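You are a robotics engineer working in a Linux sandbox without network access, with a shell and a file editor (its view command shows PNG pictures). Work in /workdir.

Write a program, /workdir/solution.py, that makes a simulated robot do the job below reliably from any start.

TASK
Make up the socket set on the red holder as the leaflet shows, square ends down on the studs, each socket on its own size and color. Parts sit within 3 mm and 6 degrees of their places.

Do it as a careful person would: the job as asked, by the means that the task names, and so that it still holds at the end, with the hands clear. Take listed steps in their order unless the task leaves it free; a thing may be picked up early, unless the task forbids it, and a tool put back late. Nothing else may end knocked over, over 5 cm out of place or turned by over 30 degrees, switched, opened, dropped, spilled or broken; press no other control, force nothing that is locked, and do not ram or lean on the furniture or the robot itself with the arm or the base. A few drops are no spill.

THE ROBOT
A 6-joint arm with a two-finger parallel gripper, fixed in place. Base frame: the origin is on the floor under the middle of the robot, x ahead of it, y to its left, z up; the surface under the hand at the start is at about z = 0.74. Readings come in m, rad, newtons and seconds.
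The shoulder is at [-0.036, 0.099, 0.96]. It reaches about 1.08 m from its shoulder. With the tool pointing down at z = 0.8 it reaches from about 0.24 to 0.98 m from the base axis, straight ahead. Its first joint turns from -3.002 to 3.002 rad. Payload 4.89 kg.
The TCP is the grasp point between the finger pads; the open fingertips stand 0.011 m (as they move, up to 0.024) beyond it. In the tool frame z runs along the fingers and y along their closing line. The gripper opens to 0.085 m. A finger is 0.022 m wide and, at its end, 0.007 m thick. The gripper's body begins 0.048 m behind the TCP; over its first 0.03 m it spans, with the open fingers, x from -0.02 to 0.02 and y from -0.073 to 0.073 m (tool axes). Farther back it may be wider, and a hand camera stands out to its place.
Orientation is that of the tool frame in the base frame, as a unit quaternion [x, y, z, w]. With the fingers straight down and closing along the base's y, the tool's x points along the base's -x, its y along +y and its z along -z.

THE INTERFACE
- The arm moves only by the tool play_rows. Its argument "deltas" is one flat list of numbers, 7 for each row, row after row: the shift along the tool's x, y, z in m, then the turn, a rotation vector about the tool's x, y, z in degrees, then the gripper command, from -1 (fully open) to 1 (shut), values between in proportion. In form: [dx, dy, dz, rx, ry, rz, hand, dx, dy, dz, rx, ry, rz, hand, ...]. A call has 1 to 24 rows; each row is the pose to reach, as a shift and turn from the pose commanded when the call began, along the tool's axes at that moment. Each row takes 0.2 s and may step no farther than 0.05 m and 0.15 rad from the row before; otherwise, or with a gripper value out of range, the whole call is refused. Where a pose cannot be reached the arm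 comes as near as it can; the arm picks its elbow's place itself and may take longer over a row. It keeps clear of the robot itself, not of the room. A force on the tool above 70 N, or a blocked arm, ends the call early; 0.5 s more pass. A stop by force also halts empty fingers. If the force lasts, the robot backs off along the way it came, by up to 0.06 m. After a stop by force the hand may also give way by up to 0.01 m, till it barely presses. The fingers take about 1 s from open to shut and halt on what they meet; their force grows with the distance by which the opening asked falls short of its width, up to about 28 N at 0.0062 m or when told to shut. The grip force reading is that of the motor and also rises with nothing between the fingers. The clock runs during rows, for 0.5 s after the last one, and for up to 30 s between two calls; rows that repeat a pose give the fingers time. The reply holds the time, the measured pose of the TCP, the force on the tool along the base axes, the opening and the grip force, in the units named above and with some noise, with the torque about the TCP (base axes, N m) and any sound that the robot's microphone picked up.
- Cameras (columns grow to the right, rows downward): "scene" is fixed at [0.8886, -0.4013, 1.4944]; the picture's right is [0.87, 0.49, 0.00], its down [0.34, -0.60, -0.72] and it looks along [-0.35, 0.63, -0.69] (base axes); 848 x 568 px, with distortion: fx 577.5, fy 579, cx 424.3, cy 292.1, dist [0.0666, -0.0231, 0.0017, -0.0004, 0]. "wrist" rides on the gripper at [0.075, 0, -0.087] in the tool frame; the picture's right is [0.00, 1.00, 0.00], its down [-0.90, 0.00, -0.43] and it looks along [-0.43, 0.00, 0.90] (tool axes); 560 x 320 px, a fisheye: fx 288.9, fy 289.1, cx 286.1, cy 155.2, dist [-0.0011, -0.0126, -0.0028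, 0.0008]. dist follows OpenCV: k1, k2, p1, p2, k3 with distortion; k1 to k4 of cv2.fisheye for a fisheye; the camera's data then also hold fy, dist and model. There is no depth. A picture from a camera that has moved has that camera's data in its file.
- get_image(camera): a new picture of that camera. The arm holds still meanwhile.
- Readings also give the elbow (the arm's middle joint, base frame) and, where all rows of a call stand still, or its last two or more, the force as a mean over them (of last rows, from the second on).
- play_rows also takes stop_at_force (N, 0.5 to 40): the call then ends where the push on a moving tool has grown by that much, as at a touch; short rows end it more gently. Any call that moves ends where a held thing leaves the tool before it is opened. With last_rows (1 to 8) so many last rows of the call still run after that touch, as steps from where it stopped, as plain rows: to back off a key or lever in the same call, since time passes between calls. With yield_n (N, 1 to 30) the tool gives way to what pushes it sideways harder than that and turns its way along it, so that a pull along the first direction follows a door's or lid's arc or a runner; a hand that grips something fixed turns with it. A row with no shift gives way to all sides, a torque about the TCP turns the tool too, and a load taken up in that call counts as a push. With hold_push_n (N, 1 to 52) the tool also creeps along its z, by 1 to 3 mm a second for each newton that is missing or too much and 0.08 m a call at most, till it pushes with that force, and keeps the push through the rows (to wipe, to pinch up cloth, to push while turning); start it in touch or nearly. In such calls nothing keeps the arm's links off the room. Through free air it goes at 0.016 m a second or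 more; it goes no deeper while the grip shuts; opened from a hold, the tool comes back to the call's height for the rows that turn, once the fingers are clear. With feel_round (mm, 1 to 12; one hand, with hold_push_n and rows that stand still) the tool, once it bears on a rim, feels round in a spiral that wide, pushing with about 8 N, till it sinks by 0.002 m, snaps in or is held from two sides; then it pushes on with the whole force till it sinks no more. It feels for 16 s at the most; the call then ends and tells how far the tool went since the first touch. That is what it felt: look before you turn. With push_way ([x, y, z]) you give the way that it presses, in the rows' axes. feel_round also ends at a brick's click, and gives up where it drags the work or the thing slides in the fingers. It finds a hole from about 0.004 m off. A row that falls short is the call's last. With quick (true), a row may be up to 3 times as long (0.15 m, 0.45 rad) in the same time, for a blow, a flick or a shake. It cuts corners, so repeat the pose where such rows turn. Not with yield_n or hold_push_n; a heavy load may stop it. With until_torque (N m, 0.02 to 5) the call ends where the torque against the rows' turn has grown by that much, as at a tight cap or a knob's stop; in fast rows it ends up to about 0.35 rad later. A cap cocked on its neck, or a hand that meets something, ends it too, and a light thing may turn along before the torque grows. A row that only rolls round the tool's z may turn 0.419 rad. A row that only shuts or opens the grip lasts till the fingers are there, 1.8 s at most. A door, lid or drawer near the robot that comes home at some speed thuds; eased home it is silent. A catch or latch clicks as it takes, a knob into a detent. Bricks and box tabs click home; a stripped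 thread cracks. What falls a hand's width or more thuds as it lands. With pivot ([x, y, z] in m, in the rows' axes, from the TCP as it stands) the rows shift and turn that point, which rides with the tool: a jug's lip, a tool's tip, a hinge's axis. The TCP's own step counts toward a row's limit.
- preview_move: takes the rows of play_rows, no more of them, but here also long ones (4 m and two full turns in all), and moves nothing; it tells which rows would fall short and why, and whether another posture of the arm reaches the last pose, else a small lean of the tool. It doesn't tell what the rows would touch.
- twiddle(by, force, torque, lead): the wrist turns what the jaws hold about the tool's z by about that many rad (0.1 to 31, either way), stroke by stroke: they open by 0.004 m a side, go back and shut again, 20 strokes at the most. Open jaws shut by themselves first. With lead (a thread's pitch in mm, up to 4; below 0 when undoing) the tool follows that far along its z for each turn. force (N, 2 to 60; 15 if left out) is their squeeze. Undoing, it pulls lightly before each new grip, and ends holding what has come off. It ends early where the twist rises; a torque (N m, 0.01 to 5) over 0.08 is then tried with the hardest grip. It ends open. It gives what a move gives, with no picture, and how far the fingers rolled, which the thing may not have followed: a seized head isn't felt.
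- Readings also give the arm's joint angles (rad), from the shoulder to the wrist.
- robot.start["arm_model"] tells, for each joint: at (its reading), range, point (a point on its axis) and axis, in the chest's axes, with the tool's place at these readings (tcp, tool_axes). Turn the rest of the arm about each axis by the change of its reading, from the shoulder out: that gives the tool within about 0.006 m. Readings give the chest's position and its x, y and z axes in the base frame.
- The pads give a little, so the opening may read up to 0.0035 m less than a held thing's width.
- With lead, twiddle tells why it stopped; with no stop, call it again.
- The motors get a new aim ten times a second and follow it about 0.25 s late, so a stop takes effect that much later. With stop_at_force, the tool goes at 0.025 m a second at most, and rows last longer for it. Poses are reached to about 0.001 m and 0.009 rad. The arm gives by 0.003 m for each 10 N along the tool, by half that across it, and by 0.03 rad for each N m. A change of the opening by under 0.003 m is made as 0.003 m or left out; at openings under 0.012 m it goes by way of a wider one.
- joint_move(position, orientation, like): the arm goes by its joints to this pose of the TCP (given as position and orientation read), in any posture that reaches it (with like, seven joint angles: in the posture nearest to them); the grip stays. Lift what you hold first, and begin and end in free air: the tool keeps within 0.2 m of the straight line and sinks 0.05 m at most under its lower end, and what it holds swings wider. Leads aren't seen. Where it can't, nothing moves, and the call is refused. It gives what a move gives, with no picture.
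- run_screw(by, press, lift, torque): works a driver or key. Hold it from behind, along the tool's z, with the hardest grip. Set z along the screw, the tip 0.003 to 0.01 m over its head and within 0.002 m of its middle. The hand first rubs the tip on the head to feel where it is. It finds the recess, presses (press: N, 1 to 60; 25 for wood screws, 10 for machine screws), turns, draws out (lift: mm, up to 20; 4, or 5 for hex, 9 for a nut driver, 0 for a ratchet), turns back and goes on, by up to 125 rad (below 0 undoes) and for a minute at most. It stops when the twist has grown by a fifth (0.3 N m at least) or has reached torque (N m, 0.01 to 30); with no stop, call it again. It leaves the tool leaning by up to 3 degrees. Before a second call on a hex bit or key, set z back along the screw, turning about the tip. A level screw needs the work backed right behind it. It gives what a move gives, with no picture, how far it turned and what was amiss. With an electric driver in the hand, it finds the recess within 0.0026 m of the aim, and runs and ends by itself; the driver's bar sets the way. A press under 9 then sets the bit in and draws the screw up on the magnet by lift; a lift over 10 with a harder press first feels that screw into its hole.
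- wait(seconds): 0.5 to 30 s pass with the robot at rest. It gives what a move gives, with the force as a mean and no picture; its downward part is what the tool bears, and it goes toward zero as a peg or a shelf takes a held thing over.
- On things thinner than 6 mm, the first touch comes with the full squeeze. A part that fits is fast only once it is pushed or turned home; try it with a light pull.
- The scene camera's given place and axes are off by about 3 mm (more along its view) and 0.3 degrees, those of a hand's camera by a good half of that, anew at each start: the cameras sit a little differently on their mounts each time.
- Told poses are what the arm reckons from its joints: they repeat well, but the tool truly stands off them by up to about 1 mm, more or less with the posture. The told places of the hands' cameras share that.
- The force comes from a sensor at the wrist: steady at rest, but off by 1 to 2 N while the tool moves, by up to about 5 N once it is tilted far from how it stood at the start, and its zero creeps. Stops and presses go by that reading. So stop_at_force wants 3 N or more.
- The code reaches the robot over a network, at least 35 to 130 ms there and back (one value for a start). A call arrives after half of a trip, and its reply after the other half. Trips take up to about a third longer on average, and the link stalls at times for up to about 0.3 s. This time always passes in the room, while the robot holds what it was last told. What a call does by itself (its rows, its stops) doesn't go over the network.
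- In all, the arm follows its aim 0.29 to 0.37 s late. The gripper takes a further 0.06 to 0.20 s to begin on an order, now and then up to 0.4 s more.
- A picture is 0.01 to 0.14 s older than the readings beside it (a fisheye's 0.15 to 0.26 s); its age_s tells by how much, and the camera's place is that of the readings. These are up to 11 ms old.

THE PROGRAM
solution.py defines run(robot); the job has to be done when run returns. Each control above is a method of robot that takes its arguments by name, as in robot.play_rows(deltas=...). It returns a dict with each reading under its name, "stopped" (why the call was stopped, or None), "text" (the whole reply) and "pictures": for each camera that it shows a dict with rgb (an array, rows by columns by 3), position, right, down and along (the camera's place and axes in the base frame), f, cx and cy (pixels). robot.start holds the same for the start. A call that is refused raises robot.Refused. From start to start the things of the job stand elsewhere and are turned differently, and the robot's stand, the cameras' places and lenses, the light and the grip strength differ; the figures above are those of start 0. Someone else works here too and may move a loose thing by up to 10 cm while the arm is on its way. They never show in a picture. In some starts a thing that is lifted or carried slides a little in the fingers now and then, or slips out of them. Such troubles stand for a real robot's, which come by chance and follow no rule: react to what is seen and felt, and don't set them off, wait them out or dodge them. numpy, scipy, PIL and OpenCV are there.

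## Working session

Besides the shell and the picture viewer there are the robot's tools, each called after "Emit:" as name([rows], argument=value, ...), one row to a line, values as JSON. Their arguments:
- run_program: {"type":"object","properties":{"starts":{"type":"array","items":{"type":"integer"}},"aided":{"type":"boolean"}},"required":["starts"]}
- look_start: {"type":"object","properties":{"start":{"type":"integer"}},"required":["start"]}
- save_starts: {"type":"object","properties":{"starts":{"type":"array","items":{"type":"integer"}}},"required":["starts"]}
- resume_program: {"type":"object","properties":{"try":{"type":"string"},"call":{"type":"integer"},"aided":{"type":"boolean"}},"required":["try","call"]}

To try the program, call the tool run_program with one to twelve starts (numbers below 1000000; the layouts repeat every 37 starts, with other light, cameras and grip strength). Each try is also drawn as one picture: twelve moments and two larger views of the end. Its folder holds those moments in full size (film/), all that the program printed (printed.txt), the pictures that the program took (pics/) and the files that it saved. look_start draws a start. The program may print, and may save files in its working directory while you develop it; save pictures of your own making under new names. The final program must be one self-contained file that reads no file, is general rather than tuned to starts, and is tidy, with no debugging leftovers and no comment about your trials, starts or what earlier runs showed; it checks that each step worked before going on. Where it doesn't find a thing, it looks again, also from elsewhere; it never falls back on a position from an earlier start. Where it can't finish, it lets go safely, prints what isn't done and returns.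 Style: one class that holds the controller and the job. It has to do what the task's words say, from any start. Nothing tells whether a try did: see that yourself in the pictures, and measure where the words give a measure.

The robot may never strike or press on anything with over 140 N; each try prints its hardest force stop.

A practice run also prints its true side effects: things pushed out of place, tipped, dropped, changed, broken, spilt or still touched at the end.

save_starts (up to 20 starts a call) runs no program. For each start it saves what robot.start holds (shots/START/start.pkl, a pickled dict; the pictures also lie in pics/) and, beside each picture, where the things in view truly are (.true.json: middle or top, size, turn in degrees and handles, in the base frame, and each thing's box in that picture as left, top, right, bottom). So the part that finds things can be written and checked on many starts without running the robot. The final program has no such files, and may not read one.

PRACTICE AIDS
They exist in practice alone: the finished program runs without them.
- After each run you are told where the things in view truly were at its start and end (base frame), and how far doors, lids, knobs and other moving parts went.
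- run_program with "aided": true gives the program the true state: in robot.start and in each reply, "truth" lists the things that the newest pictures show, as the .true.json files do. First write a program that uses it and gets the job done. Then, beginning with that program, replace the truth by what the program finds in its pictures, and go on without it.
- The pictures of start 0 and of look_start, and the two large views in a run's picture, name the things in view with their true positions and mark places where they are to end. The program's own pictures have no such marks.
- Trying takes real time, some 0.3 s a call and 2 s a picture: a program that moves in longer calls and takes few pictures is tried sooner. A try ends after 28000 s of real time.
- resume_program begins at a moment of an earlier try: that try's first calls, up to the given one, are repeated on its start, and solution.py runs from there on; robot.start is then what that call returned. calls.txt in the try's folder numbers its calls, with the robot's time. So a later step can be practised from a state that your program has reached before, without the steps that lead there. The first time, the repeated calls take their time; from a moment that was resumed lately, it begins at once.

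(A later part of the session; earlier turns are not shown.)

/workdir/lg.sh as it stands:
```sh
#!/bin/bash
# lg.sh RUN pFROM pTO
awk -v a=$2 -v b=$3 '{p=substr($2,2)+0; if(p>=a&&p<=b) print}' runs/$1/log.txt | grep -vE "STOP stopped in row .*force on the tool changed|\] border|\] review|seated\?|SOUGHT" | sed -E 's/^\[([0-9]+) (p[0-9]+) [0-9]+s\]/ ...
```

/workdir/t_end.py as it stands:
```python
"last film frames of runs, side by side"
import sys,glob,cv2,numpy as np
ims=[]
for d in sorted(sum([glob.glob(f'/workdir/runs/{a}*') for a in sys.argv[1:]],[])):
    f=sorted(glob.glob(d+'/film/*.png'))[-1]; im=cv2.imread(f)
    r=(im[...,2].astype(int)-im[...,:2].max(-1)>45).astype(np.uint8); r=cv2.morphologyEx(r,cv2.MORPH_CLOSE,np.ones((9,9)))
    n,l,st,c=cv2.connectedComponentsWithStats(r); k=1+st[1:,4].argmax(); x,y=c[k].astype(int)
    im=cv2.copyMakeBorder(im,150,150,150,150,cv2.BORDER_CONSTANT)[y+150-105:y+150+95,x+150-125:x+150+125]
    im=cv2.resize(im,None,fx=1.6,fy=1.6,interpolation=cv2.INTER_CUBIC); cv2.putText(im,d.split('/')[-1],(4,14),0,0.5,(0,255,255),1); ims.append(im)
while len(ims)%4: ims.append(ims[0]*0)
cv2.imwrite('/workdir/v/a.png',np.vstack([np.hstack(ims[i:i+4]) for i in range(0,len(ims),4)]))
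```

Emit:
run_program(starts=[37,38,39,49,59,60,61,62], aided=true)

```text
start 37: the program ran to its end; ended at 1720 s after 665 calls; force stops 0; side effects: none; picture: runs/029_start37/film.png
truly, at the start (base frame, m): socket holder middle [0.588, 0.249, 0.759], turned -46.0 degrees; red banded socket middle [0.386, 0.398, 0.759], turned 59.0 degrees; red banded deep socket middle [0.787, 0.053, 0.779], turned 122.0 degrees; orange banded socket middle [0.663, -0.124, 0.759], turned -12.0 degrees; orange banded deep socket middle [0.762, 0.002, 0.779], turned 21.0 degrees; yellow banded socket middle [0.401, 0.493, 0.759], turned 73.0 degrees; yellow banded deep socket middle [0.442, 0.091, 0.779], turned -120.0 degrees; green banded socket middle [0.358, 0.534, 0.759], turned 96.0 degrees; green banded deep socket middle [0.461, 0.543, 0.779], turned 130.0 degrees; blue banded socket middle [0.817, 0.092, 0.759], turned 146.0 degrees; blue banded deep socket middle [0.255, 0.292, 0.779], turned 102.0 degrees; purple banded socket middle [0.902, 0.159, 0.759], turned 135.0 degrees; purple banded deep socket middle [0.353, 0.355, 0.779], turned -51.0 degrees; white banded socket middle [0.887, 0.023, 0.759], turned -68.0 degrees; white banded deep socket middle [0.605, 0.43, 0.779], turned 139.0 degrees; square drive adapter middle [0.525, 0.504, 0.759], turned 154.0 degrees
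truly, at the end (base frame, m): socket holder middle [0.588, 0.249, 0.759], turned -46.0 degrees; red banded socket middle [0.476, 0.352, 0.771], turned 137.0 degrees; red banded deep socket middle [0.528, 0.402, 0.791], turned 137.0 degrees; orange banded socket middle [0.503, 0.325, 0.771], turned -43.0 degrees; orange banded deep socket middle [0.554, 0.375, 0.791], turned 47.0 degrees; yellow banded socket middle [0.53, 0.297, 0.771], turned 47.0 degrees; yellow banded deep socket middle [0.582, 0.347, 0.791], turned -43.0 degrees; green banded socket middle [0.559, 0.267, 0.771], turned 137.0 degrees; green banded deep socket middle [0.61, 0.318, 0.791], turned 137.0 degrees; blue banded socket middle [0.589, 0.237, 0.771], turned 137.0 degrees; blue banded deep socket middle [0.641, 0.287, 0.791], turned 47.0 degrees; purple banded socket middle [0.622, 0.204, 0.771], turned 47.0 degrees; purple banded deep socket middle [0.673, 0.254, 0.791], turned -43.0 degrees; white banded socket middle [0.657, 0.168, 0.771], turned -43.0 degrees; white banded deep socket middle [0.708, 0.218, 0.791], turned -133.0 degrees; square drive adapter middle [0.693, 0.13, 0.771], turned -43.0 degrees
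The socket set is made up.
calls 665 pics 157 sim 1720 real 1682
[54 p17 172s] TROUBLE the orange deep socket slipped out of the fingers
[122 p31 350s] TROUBLE the green deep socket slipped out of the fingers
[255 p57 679s] TROUBLE the purple short socket slipped out of the fingers
[304 p68 801s] TROUBLE the blue short socket slipped out of the fingers
[352 p79 926s] TROUBLE the green short socket slipped out of the fingers
[418 p92 1108s] TROUBLE the yellow short socket slipped out of the fingers
[485 p106 1279s] TROUBLE the red short socket slipped out of t

start 38: the program ran to its end; ended at 1474 s after 565 calls; force stops 0; side effects: none; picture: runs/029_start38/film.png
truly, at the start (base frame, m): socket holder middle [0.702, 0.328, 0.759], turned -47.0 degrees; red banded socket middle [0.368, 0.602, 0.759], turned -152.0 degrees; red banded deep socket middle [1.003, 0.062, 0.779], turned -22.0 degrees; orange banded socket middle [0.996, 0.248, 0.759], turned -98.0 degrees; orange banded deep socket middle [0.807, -0.055, 0.779], turned -28.0 degrees; yellow banded socket middle [0.479, 0.67, 0.759], turned -30.0 degrees; yellow banded deep socket middle [0.746, 0.086, 0.779], turned -180.0 degrees; green banded socket middle [0.519, 0.481, 0.759], turned -133.0 degrees; green banded deep socket middle [0.599, 0.559, 0.779], turned -3.0 degrees; blue banded socket middle [0.834, 0.402, 0.759], turned -179.0 degrees; blue banded deep socket middle [0.432, 0.391, 0.779], turned 11.0 degrees; purple banded socket middle [0.877, 0.352, 0.759], turned 125.0 degrees; purple banded deep socket middle [0.356, 0.444, 0.779], turned -110.0 degrees; white banded socket middle [0.921, 0.144, 0.759], turned -3.0 degrees; white banded deep socket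 middle [0.589, 0.642, 0.779], turned -99.0 degrees; square drive adapter middle [0.53, 0.178, 0.759], turned -19.0 degrees
truly, at the end (base frame, m): socket holder middle [0.702, 0.328, 0.759], turned -47.0 degrees; red banded socket middle [0.593, 0.434, 0.771], turned -134.0 degrees; red banded deep socket middle [0.645, 0.483, 0.791], turned -45.0 degrees; orange banded socket middle [0.618, 0.406, 0.771], turned -135.0 degrees; orange banded deep socket middle [0.671, 0.455, 0.791], turned -45.0 degrees; yellow banded socket middle [0.645, 0.378, 0.771], turned 41.0 degrees; yellow banded deep socket middle [0.698, 0.427, 0.791], turned -135.0 degrees; green banded socket middle [0.673, 0.348, 0.771], turned -134.0 degrees; green banded deep socket middle [0.725, 0.396, 0.791], turned -47.0 degrees; blue banded socket middle [0.702, 0.316, 0.771], turned -134.0 degrees; blue banded deep socket middle [0.755, 0.365, 0.791], turned -45.0 degrees; purple banded socket middle [0.734, 0.282, 0.771], turned 136.0 degrees; purple banded deep socket middle [0.787, 0.331, 0.791], turned -135.0 degrees; white banded socket middle [0.768, 0.245, 0.771], turned 46.0 degrees; white banded deep socket middle [0.82, 0.294, 0.791], turned -135.0 degrees; square drive adapter middle [0.803, 0.207, 0.771], turned -44.0 degrees
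The socket set is made up.
calls 565 pics 119 sim 1474 real 1589
[38 p14 133s] TROUBLE the red deep socket slipped out of the fingers
[127 p31 368s] TROUBLE the green deep socket slipped out of the fingers
[232 p54 631s] TROUBLE the white short socket slipped out of the fingers
[365 p77 983s] TROUBLE the orange short socket slipped out of the fingers
[472 p97 1245s] TROUBLE the extension slipped out of the fingers

start 39: the program ran to its end; ended at 1243 s after 488 calls; force stops 0; side effects: none; picture: runs/029_start39/film.png
truly, at the start (base frame, m): socket holder middle [0.654, 0.244, 0.759], turned -45.0 degrees; red banded socket middle [0.526, 0.519, 0.759], turned -147.0 degrees; red banded deep socket middle [0.708, -0.117, 0.779], turned 89.0 degrees; orange banded socket middle [0.675, 0.024, 0.759], turned -164.0 degrees; orange banded deep socket middle [0.752, -0.007, 0.779], turned -21.0 degrees; yellow banded socket middle [0.44, 0.358, 0.759], turned 36.0 degrees; yellow banded deep socket middle [0.896, 0.177, 0.779], turned 172.0 degrees; green banded socket middle [0.306, 0.484, 0.759], turned -53.0 degrees; green banded deep socket middle [0.359, 0.247, 0.779], turned 165.0 degrees; blue banded socket middle [0.846, -0.057, 0.759], turned 114.0 degrees; blue banded deep socket middle [0.31, 0.301, 0.779], turned -89.0 degrees; purple banded socket middle [0.967, 0.075, 0.759], turned -155.0 degrees; purple banded deep socket middle [0.467, 0.493, 0.779], turned 99.0 degrees; white banded socket middle [0.804, 0.05, 0.759], turned 125.0 degrees; white banded deep socket middle [0.425, 0.263, 0.779], turned -31.0 degrees; square drive adapter middle [0.413, 0.422, 0.759], turned 127.0 degrees
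truly, at the end (base frame, m): socket holder middle [0.654, 0.244, 0.759], turned -45.0 degrees; red banded socket middle [0.541, 0.346, 0.771], turned 138.0 degrees; red banded deep socket middle [0.592, 0.397, 0.791], turned 48.0 degrees; orange banded socket middle [0.568, 0.319, 0.771], turned -132.0 degrees; orange banded deep socket middle [0.618, 0.37, 0.791], turned 48.0 degrees; yellow banded socket middle [0.595, 0.291, 0.771], turned 48.0 degrees; yellow banded deep socket middle [0.646, 0.342, 0.791], turned -132.0 degrees; green banded socket middle [0.624, 0.262, 0.771], turned -42.0 degrees; green banded deep socket middle [0.675, 0.313, 0.791], turned -132.0 degrees; blue banded socket middle [0.655, 0.232, 0.771], turned 138.0 degrees; blue banded deep socket middle [0.706, 0.283, 0.791], turned -42.0 degrees; purple banded socket middle [0.688, 0.199, 0.771], turned -132.0 degrees; purple banded deep socket middle [0.738, 0.25, 0.791], turned 48.0 degrees; white banded socket middle [0.723, 0.164, 0.771], turned -132.0 degrees; white banded deep socket middle [0.774, 0.215, 0.791], turned -42.0 degrees; square drive adapter middle [0.76, 0.127, 0.771], turned 47.0 degrees
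The socket set is made up.
calls 488 pics 99 sim 1243 real 1398
[132 p29 365s] TROUBLE the purple deep socket slipped out of the fingers
[306 p61 799s] TROUBLE the orange short socket slipped out of the fingers
[357 p72 928s] TROUBLE the red short socket slipped out of the fingers

start 49: the program ran to its end; ended at 1817 s after 696 calls; force stops 0; side effects: none; picture: runs/029_start49/film.png
truly, at the start (base frame, m): socket holder middle [0.714, 0.419, 0.759], turned -42.0 degrees; red banded socket middle [0.471, 0.343, 0.759], turned -112.0 degrees; red banded deep socket middle [0.479, 0.422, 0.779], turned -72.0 degrees; orange banded socket middle [0.819, 0.062, 0.759], turned 164.0 degrees; orange banded deep socket middle [0.728, 0.203, 0.779], turned -116.0 degrees; yellow banded socket middle [0.476, 0.533, 0.759], turned -61.0 degrees; yellow banded deep socket middle [0.885, 0.075, 0.779], turned 158.0 degrees; green banded socket middle [0.458, 0.776, 0.759], turned 165.0 degrees; green banded deep socket middle [0.397, 0.521, 0.779], turned -49.0 degrees; blue banded socket middle [0.861, 0.224, 0.759], turned -52.0 degrees; blue banded deep socket middle [0.563, 0.704, 0.779], turned 1.0 degrees; purple banded socket middle [0.908, 0.166, 0.759], turned 82.0 degrees; purple banded deep socket middle [0.339, 0.729, 0.779], turned 75.0 degrees; white banded socket middle [0.955, 0.121, 0.759], turned -149.0 degrees; white banded deep socket middle [0.647, 0.734, 0.779], turned 83.0 degrees; square drive adapter middle [0.348, 0.471, 0.759], turned 143.0 degrees
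truly, at the end (base frame, m): socket holder middle [0.714, 0.419, 0.759], turned -42.0 degrees; red banded socket middle [0.596, 0.515, 0.771], turned -39.0 degrees; red banded deep socket middle [0.644, 0.568, 0.791], turned -39.0 degrees; orange banded socket middle [0.624, 0.49, 0.771], turned -129.0 degrees; orange banded deep socket middle [0.672, 0.543, 0.791], turned -39.0 degrees; yellow banded socket middle [0.653, 0.463, 0.771], turned -39.0 degrees; yellow banded deep socket middle [0.701, 0.517, 0.791], turned 141.0 degrees; green banded socket middle [0.684, 0.436, 0.771], turned 141.0 degrees; green banded deep socket middle [0.732, 0.489, 0.791], turned -129.0 degrees; blue banded socket middle [0.716, 0.407, 0.771], turned -40.0 degrees; blue banded deep socket middle [0.764, 0.46, 0.791], turned -39.0 degrees; purple banded socket middle [0.75, 0.376, 0.771], turned 141.0 degrees; purple banded deep socket middle [0.798, 0.429, 0.791], turned 50.0 degrees; white banded socket middle [0.787, 0.342, 0.771], turned -129.0 degrees; white banded deep socket middle [0.836, 0.396, 0.791], turned 140.0 degrees; square drive adapter middle [0.826, 0.307, 0.771], turned 141.0 degrees
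The socket set is made up.
calls 696 pics 181 sim 1817 real 1963
[55 p17 169s] TROUBLE the orange deep socket slipped out of the fingers
[252 p74 696s] TROUBLE the purple deep socket slipped out of the fingers
[342 p94 916s] TROUBLE the purple short socket slipped out of the fingers
[486 p143 1318s] TROUBLE the green short socket slipped out of the fingers

start 59: the program ran to its end; ended at 1869 s after 715 calls; force stops 0; side effects: none; picture: runs/029_start59/film.png
truly, at the start (base frame, m): socket holder middle [0.683, 0.326, 0.759], turned -49.0 degrees; red banded socket middle [0.527, 0.704, 0.759], turned 58.0 degrees; red banded deep socket middle [1.048, 0.127, 0.779], turned -117.0 degrees; orange banded socket middle [0.647, 0.103, 0.759], turned 137.0 degrees; orange banded deep socket middle [0.791, -0.044, 0.779], turned 118.0 degrees; yellow banded socket middle [0.309, 0.47, 0.759], turned 116.0 degrees; yellow banded deep socket middle [1.002, 0.35, 0.779], turned 0.0 degrees; green banded socket middle [0.624, 0.648, 0.759], turned 4.0 degrees; green banded deep socket middle [0.665, 0.584, 0.779], turned -103.0 degrees; blue banded socket middle [0.794, 0.111, 0.759], turned -121.0 degrees; blue banded deep socket middle [0.419, 0.449, 0.779], turned -110.0 degrees; purple banded socket middle [1.006, 0.251, 0.759], turned 14.0 degrees; purple banded deep socket middle [0.357, 0.382, 0.779], turned -51.0 degrees; white banded socket middle [0.852, 0.142, 0.759], turned -148.0 degrees; white banded deep socket middle [0.504, 0.522, 0.779], turned 68.0 degrees; square drive adapter middle [0.458, 0.617, 0.759], turned -132.0 degrees
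truly, at the end (base frame, m): socket holder middle [0.683, 0.326, 0.759], turned -49.0 degrees; red banded socket middle [0.577, 0.436, 0.771], turned 44.0 degrees; red banded deep socket middle [0.632, 0.483, 0.791], turned -47.0 degrees; orange banded socket middle [0.602, 0.407, 0.771], turned 134.0 degrees; orange banded deep socket middle [0.656, 0.454, 0.791], turned 134.0 degrees; yellow banded socket middle [0.628, 0.377, 0.771], turned 134.0 degrees; yellow banded deep socket middle [0.682, 0.424, 0.791], turned 44.0 degrees; green banded socket middle [0.654, 0.346, 0.771], turned 134.0 degrees; green banded deep socket middle [0.709, 0.393, 0.791], turned -46.0 degrees; blue banded socket middle [0.683, 0.314, 0.771], turned -49.0 degrees; blue banded deep socket middle [0.737, 0.361, 0.791], turned 44.0 degrees; purple banded socket middle [0.713, 0.279, 0.771], turned -46.0 degrees; purple banded deep socket middle [0.767, 0.326, 0.791], turned -46.0 degrees; white banded socket middle [0.746, 0.241, 0.771], turned -136.0 degrees; white banded deep socket middle [0.8, 0.288, 0.791], turned 44.0 degrees; square drive adapter middle [0.78, 0.201, 0.771], turned -136.0 degrees
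The socket set is made up.
calls 715 pics 152 sim 1868 real 1932
[128 p28 354s] TROUBLE the blue deep socket slipped out of the fingers
[179 p40 487s] TROUBLE the blue deep socket slipped out of the fingers
[223 p51 599s] TROUBLE the white deep socket slipped out of the fingers
[275 p60 729s] TROUBLE the white deep socket did not go onto its seat
[288 p62 756s] TROUBLE the white deep socket is no longer where it was
[391 p84 1003s] TROUBLE the purple short socket slipped out of the fingers
[464 p98 1191s] TROUBLE the green short socket slipped out of the fing

start 60: the program ran to its end; ended at 1491 s after 595 calls; force stops 0; side effects: none; picture: runs/029_start60/film.png
truly, at the start (base frame, m): socket holder middle [0.745, 0.281, 0.759], turned -43.0 degrees; red banded socket middle [0.497, 0.308, 0.759], turned -53.0 degrees; red banded deep socket middle [0.952, -0.079, 0.779], turned -179.0 degrees; orange banded socket middle [0.776, -0.041, 0.759], turned 91.0 degrees; orange banded deep socket middle [0.954, 0.147, 0.779], turned -83.0 degrees; yellow banded socket middle [0.777, 0.453, 0.759], turned 28.0 degrees; yellow banded deep socket middle [0.598, 0.111, 0.779], turned -110.0 degrees; green banded socket middle [0.489, 0.391, 0.759], turned 121.0 degrees; green banded deep socket middle [0.432, 0.349, 0.779], turned 146.0 degrees; blue banded socket middle [0.847, -0.018, 0.759], turned -58.0 degrees; blue banded deep socket middle [0.587, 0.601, 0.779], turned 20.0 degrees; purple banded socket middle [1.061, 0.119, 0.759], turned -11.0 degrees; purple banded deep socket middle [0.454, 0.587, 0.779], turned -35.0 degrees; white banded socket middle [0.754, 0.045, 0.759], turned -166.0 degrees; white banded deep socket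 middle [0.609, 0.681, 0.779], turned -82.0 degrees; square drive adapter middle [0.605, 0.511, 0.759], turned 38.0 degrees
truly, at the end (base frame, m): socket holder middle [0.745, 0.281, 0.759], turned -43.0 degrees; red banded socket middle [0.628, 0.379, 0.771], turned -130.0 degrees; red banded deep socket middle [0.677, 0.432, 0.791], turned 140.0 degrees; orange banded socket middle [0.656, 0.353, 0.771], turned 140.0 degrees; orange banded deep socket middle [0.705, 0.406, 0.791], turned -40.0 degrees; yellow banded socket middle [0.685, 0.327, 0.771], turned -40.0 degrees; yellow banded deep socket middle [0.734, 0.379, 0.791], turned -40.0 degrees; green banded socket middle [0.715, 0.299, 0.771], turned 140.0 degrees; green banded deep socket middle [0.764, 0.351, 0.791], turned -130.0 degrees; blue banded socket middle [0.747, 0.269, 0.771], turned 140.0 degrees; blue banded deep socket middle [0.796, 0.322, 0.791], turned -40.0 degrees; purple banded socket middle [0.781, 0.238, 0.771], turned -40.0 degrees; purple banded deep socket middle [0.83, 0.29, 0.791], turned -40.0 degrees; white banded socket middle [0.817, 0.204, 0.771], turned 140.0 degrees; white banded deep socket middle [0.866, 0.256, 0.791], turned -40.0 degrees; square drive adapter middle [0.856, 0.168, 0.771], turned -41.0 degrees
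The socket set is made up.
calls 595 pics 123 sim 1491 real 1654
[36 p14 117s] TROUBLE the red deep socket slipped out of the fingers
[205 p46 526s] TROUBLE the white short socket slipped out of the fingers
[286 p62 719s] TROUBLE the blue short socket slipped out of the fingers
[407 p83 1021s] TROUBLE the orange short socket slipped out of the fingers
[546 p108 1348s] TROUBLE the ratchet slipped out of the fingers

start 61: the program ran to its end; ended at 1490 s after 560 calls; force stops 0; side effects: none; picture: runs/029_start61/film.png
truly, at the start (base frame, m): socket holder middle [0.764, 0.271, 0.759], turned -42.0 degrees; red banded socket middle [0.77, 0.632, 0.759], turned -85.0 degrees; red banded deep socket middle [0.955, 0.128, 0.779], turned 180.0 degrees; orange banded socket middle [0.922, -0.11, 0.759], turned 0.0 degrees; orange banded deep socket middle [0.831, 0.0, 0.779], turned -15.0 degrees; yellow banded socket middle [0.382, 0.552, 0.759], turned -37.0 degrees; yellow banded deep socket middle [0.911, 0.049, 0.779], turned -114.0 degrees; green banded socket middle [0.653, 0.514, 0.759], turned 175.0 degrees; green banded deep socket middle [0.467, 0.41, 0.779], turned 87.0 degrees; blue banded socket middle [1.073, 0.03, 0.759], turned 63.0 degrees; blue banded deep socket middle [0.398, 0.375, 0.779], turned 78.0 degrees; purple banded socket middle [0.868, -0.07, 0.759], turned 130.0 degrees; purple banded deep socket middle [0.535, 0.439, 0.779], turned -63.0 degrees; white banded socket middle [0.917, 0.331, 0.759], turned -69.0 degrees; white banded deep socket middle [0.581, 0.562, 0.779], turned 79.0 degrees; square drive adapter middle [0.462, 0.338, 0.759], turned 146.0 degrees
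truly, at the end (base frame, m): socket holder middle [0.764, 0.271, 0.759], turned -42.0 degrees; red banded socket middle [0.646, 0.367, 0.771], turned -129.0 degrees; red banded deep socket middle [0.694, 0.42, 0.791], turned -129.0 degrees; orange banded socket middle [0.674, 0.341, 0.771], turned -39.0 degrees; orange banded deep socket middle [0.722, 0.395, 0.791], turned -39.0 degrees; yellow banded socket middle [0.703, 0.315, 0.771], turned -129.0 degrees; yellow banded deep socket middle [0.751, 0.369, 0.791], turned -129.0 degrees; green banded socket middle [0.734, 0.288, 0.771], turned -129.0 degrees; green banded deep socket middle [0.782, 0.342, 0.791], turned 50.0 degrees; blue banded socket middle [0.766, 0.259, 0.771], turned 51.0 degrees; blue banded deep socket middle [0.814, 0.313, 0.791], turned 51.0 degrees; purple banded socket middle [0.801, 0.228, 0.771], turned 51.0 degrees; purple banded deep socket middle [0.849, 0.282, 0.791], turned -129.0 degrees; white banded socket middle [0.838, 0.195, 0.771], turned -39.0 degrees; white banded deep socket middle [0.886, 0.249, 0.791], turned 51.0 degrees; square drive adapter middle [0.877, 0.16, 0.771], turned 141.0 degrees
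The socket set is made up.
calls 560 pics 115 sim 1490 real 1566
[96 p23 273s] TROUBLE the green deep socket slipped out of the fingers
[139 p34 386s] TROUBLE the blue deep socket slipped out of the fingers
[227 p54 612s] TROUBLE the white short socket slipped out of the fingers
[515 p100 1347s] TROUBLE the ratchet slipped out of the fingers

start 62: the program ran to its end; ended at 1239 s after 497 calls; force stops 0; side effects: none; picture: runs/029_start62/film.png
truly, at the start (base frame, m): socket holder middle [0.76, 0.279, 0.759], turned -45.0 degrees; red banded socket middle [0.559, 0.425, 0.759], turned 112.0 degrees; red banded deep socket middle [0.811, 0.009, 0.779], turned 29.0 degrees; orange banded socket middle [0.967, 0.151, 0.759], turned -119.0 degrees; orange banded deep socket middle [0.951, -0.134, 0.779], turned 155.0 degrees; yellow banded socket middle [0.4, 0.404, 0.759], turned 135.0 degrees; yellow banded deep socket middle [0.955, -0.035, 0.779], turned 98.0 degrees; green banded socket middle [0.529, 0.379, 0.759], turned 4.0 degrees; green banded deep socket middle [0.662, 0.528, 0.779], turned -94.0 degrees; blue banded socket middle [0.814, 0.431, 0.759], turned -99.0 degrees; blue banded deep socket middle [0.489, 0.427, 0.779], turned -92.0 degrees; purple banded socket middle [0.979, 0.084, 0.759], turned -104.0 degrees; purple banded deep socket middle [0.72, 0.641, 0.779], turned 9.0 degrees; white banded socket middle [0.667, 0.067, 0.759], turned 106.0 degrees; white banded deep socket middle [0.583, 0.569, 0.779], turned 146.0 degrees; square drive adapter middle [0.445, 0.344, 0.759], turned 114.0 degrees
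truly, at the end (base frame, m): socket holder middle [0.76, 0.279, 0.759], turned -45.0 degrees; red banded socket middle [0.647, 0.381, 0.771], turned 138.0 degrees; red banded deep socket middle [0.698, 0.432, 0.791], turned 47.0 degrees; orange banded socket middle [0.674, 0.354, 0.771], turned -132.0 degrees; orange banded deep socket middle [0.725, 0.405, 0.791], turned -43.0 degrees; yellow banded socket middle [0.701, 0.327, 0.771], turned 138.0 degrees; yellow banded deep socket middle [0.752, 0.378, 0.791], turned 48.0 degrees; green banded socket middle [0.73, 0.298, 0.771], turned 48.0 degrees; green banded deep socket middle [0.781, 0.349, 0.791], turned -132.0 degrees; blue banded socket middle [0.761, 0.267, 0.771], turned -43.0 degrees; blue banded deep socket middle [0.812, 0.318, 0.791], turned -133.0 degrees; purple banded socket middle [0.794, 0.234, 0.771], turned -132.0 degrees; purple banded deep socket middle [0.845, 0.285, 0.791], turned 48.0 degrees; white banded socket middle [0.829, 0.199, 0.771], turned 48.0 degrees; white banded deep socket middle [0.88, 0.25, 0.791], turned 137.0 degrees; square drive adapter middle [0.866, 0.162, 0.771], turned 138.0 degrees
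The socket set is made up.
calls 497 pics 99 sim 1239 real 1344
[176 p38 458s] TROUBLE a neighbour of the white short socket is no longer where it wa
[200 p46 523s] TROUBLE the white short socket slipped out of the fingers
[398 p78 1020s] TROUBLE the adapter slipped out of the fingers
```

```bash
cd /workdir; grep -c slipped runs/029*/log.txt | tr '\n' ' '; python t_end.py 029; ./lg.sh 029_start59 51 70 120 | grep -vE "candidate" | awk '!/press/ || c++<14' | head -48
```

```text
runs/029_start37/log.txt:8 runs/029_start38/log.txt:5 runs/029_start39/log.txt:3 runs/029_start49/log.txt:4 runs/029_start59/log.txt:7 runs/029_start60/log.txt:5 runs/029_start61/log.txt:4 runs/029_start62/log.txt:2 216 p51 inspect 0.839 [-0.367 -0.957 0.]
216 p51 true-mine [0.5 1.2 -0.1] tilt 0 yaw -1
216 p51 pick [0.504 0.521 0.803] [84. -0. 0.] w 0.0372 room 0.02738 gap 0.005
219 p51 grip white deep socket 0.0369
221 p51 TEST DROP white deep socket
223 p51 TROUBLE the white deep socket slipped out of the fingers
225 p51 SEEK white deep socket [0.795 0.395 0.826]
237 p57 checked 0.7615 [0.724 0.468 0.779] [0. 0. 1.]
237 p57 -- white deep socket
241 p59 inspect 0.8126 [0.241 -0.135 0.]
241 p59 true-mine [0.2 0.4 -0.1] tilt 0 yaw 3
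241 p59 pick [0.724 0.468 0.803] [16. -0. 0.] w 0.0372 room 0.01118 gap 0.005
244 p59 grip white deep socket 0.0369
248 p60 held true-mine [9.9 -9.1 -31.2] tilt 20
250 p60 press 16 [0. 0. 6.] 0 0.01 [-1. -0.1 21.2]
251 p60 press 17.7 [-0.3 -0.1 20.] 8 0 [0.2 -0.1 -4.3]
252 p60 press 17.5 [-0.3 -0.1 20.] -8 0.01 [0. 0.5 -3.8]
252 p60 caught? deep 0.1
253 p60 press 16 [-0.3 -0.1 10.5] 5 -0.06 [-3.7 -2.9 13.3]
254 p60 press 16 [-0.5 -0.9 10.5] -5 -0.01 [0.3 0.4 11.8]
255 p60 press 15.9 [-0.6 -0.8 10.5] -10 0.03 [2.5 1.4 10.7]
256 p60 press 16.1 [-0.7 -0.4 10.5] 10 -0.05 [-2.8 -4.1 12.9]
257 p60 press 16.1 [-0.7 -1.1 10.5] 0 -0.01 [-0.7 -0.7 11.8]
258 p60 press 16 [-0.9 -1.3 10.5] 5 -0.02 [-1.3 -1.8 12.6]
259 p60 press 16 [-1. -1.6 10.5] 10 -0.03 [-1.4 -2.4 11.7]
260 p60 press 15.9 [-1. -2. 10.5] 15 -0.02 [-0.4 -3.2 11.1]
261 p60 press 16 [-0.8 -2. 10.5] 20 -0.04 [-0.1 -4. 11.]
262 p60 press 16 [-0.6 -2. 10.5] 25 -0.07 [-1. -5.3 11.]
263 p60 press 15.9 [-0.2 -2. 10.5] 30 -0.07 [-0.3 -5.4 11.3]
275 p60 TROUBLE the white deep socket did not go onto its seat
277 p60 PUT [0.798 0.009 0.803] [-89. -0. 0.]
284 p60 -- white deep socket
288 p62 inspect 0.3049 [-1.658 -9.456 0.]
288 p62 TROUBLE the white deep socket is no longer where it was
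290 p62 SEEK white deep socket [0.799 0.008 0.779]
302 p68 checked 0.8218 [0.799 -0.024 0.779] [0. 0. 1.]
302 p68 -- white deep socket
306 p70 inspect 0.8303 [-0.52 -0.097 0.]
306 p70 true-mine [0.4 0.5 -0.1] tilt 0 yaw 2
306 p70 pick [0.799 -0.024 0.803] [-256. 0. 0.] w 0.0372 room 0.04 gap 0.005
309 p70 grip white deep socket 0.0369
```

View /workdir/v/a.png

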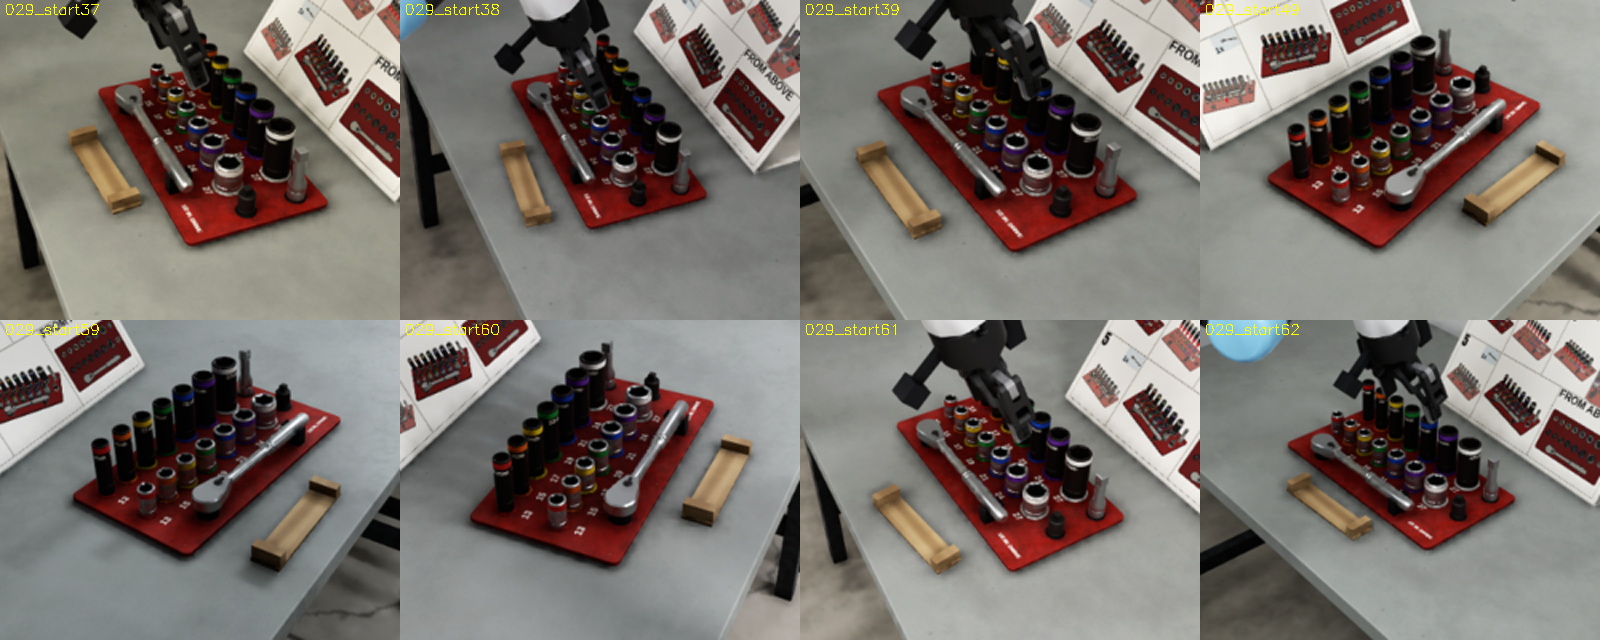

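```bash
cd /workdir; python - <<'E'
import re,glob,numpy as np
n=0
for f in sorted(glob.glob('runs/0[12]*/log.txt')):
    name=None
    for l in open(f):
        m=re.search(r'-- (.*)',l)
        if m: name=m[1]
        m=re.search(r'p(\d+) .*held true-mine \[(.*)\] tilt (\d+)',l)
        if m:
            v=np.array(m[2].split(),float); n+=1
            if (np.abs(v).max()>2.2 or int(m[3])>3) and 'ratchet' not in name: print(f[5:-8],m[1],name,v,m[3])
print(n)
E
```

```text
014_start0 56 white short socket [ 0.8  2.7 -0.3] 0
014_start2 86 adapter [-0.2  0.1 -4.5] 0
014_start3 23 red deep socket [ -0.5   1.6 -19.1] 0
015_start4 35 blue deep socket [-0.1  0.1 -3.4] 0
015_start5 20 orange deep socket [ 2.5 -1.2  0.6] 0
015_start5 47 blue short socket [ 2.8 -0.6  0.4] 0
015_start5 56 orange short socket [ 2.3 -1.  -0.4] 0
015_start5 59 red short socket [ 2.5 -1.6  0.2] 0
016_start7 246 white deep socket [ 0.8 -1.1  3.2] 0
016_start8 473 adapter [-1.  -1.5 -2.4] 0
016_start9 341 white deep socket [ 0.8  0.1 -3.8] 0
021_start0 45 blue short socket [ -0.6   1.4 -17.4] 0
021_start0 54 orange short socket [ 0.1  0.6 -3.8] 0
021_start12 33 white deep socket [-0.2  0.7 -9.2] 1
022_start19 47 white short socket [ 1.6  0.9 -3.6] 0
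022_start20 24 green deep socket [ 0.8 -0.6 -3.7] 1
022_start21 21 yellow deep socket [-0.5  0.1 -2.6] 0
022_start21 74 orange short socket [-0.3  0.3 -3.2] 0
022_start22 23 yellow deep socket [ -0.9   0.8 -25.2] 0
026_start45 63 white short socket [ 1.8  2.3 -0. ] 0
027_start50 21 yellow deep socket [-0.7  0.7 -2.3] 0
027_start54 21 yellow deep socket [-0.2  0.2 -2.9] 0
027_start54 24 green deep socket [  0.3   0.6 -24.8] 0
029_start59 60 white deep socket [  9.9  -9.1 -31.2] 20
840
```

```bash
cd /workdir && ls && wc -l src/*.py && cat final.py && cat build.py
```

```text
__pycache__
ba.pkl
ba.py
ba2.py
ba3.py
build.py
core.py
data.py
dev.py
devjob.py
e1.py
e2.py
e3.py
e4.py
e5.py
e6.py
e7.py
ed.py
fallback1.py
final.py
final_solution.py
geo.py
lg.sh
m1.py
m2.py
m3.py
mont.py
ortho.py
pics
runs
shots
side.py
solution.py
src
src_old1
src_old2
src_old3
src_old4
src_old5
start0
stub.py
t_ad.py
t_bench.py
t_c2.py
t_carry.py
t_col.py
t_crop.py
t_dbg.py
t_drops.py
t_e.py
t_e2.py
t_e3.py
t_end.py
t_far.py
t_fit.py
t_holder.py
t_lat.py
t_log.py
t_look.py
t_lying.py
t_over.py
t_p339.py
t_plan.py
t_r.py
t_r2.py
t_rest.py
t_rest2.py
t_room.py
t_rr.py
t_seated.py
t_seek.py
t_show.py
t_survey.py
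t_sv.py
t_way.py
t_win.py
t_x.py
v
   193 src/00_head.py
   182 src/10_body.py
   286 src/15_cues.py
   281 src/20_motion.py
    68 src/30_views.py
   206 src/40_holder.py
   137 src/45_score.py
   167 src/50_parts.py
   333 src/70_handle.py
    94 src/80_job.py
  1947 total
"core.py without the development notes -> final_solution.py"
import re,subprocess,ast
subprocess.run(['python','build.py'])
s=open('core.py').read()
s=s.replace('''    def note(self, *words):
        pass

''','')
s=s.replace('self.note("TROUBLE in recover", trouble)','print(f"While clearing the hand: {trouble}.")').replace('self.note("TROUBLE", trouble)','print(f"Starting afresh: {trouble}.")')
s=s.replace('yaw = self.yaw0 = ','yaw = ').replace('    likeness.terms = dict(zip(totals, terms))\n','')
L=s.split('\n'); drop=set()
for n in ast.walk(ast.parse(s)):
    if isinstance(n,ast.Expr) and isinstance(n.value,ast.Call) and getattr(n.value.func,'attr','')=='note': drop|=set(range(n.lineno-1,n.end_lineno))
s='\n'.join(l for i,l in enumerate(L) if i not in drop)
s=re.sub(r'\n{4,}','\n\n\n',s)
ast.parse(s); assert 'note' not in s.replace('denote','')
open('final_solution.py','w').write(s)
print(len(s.split('\n')),'lines; long:',[i+1 for i,l in enumerate(s.split('\n')) if len(l)>120])
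import glob
src=''.join(open(f).read() for f in sorted(glob.glob('/workdir/src/*.py')))
open('/workdir/core.py','w').write(src)
```

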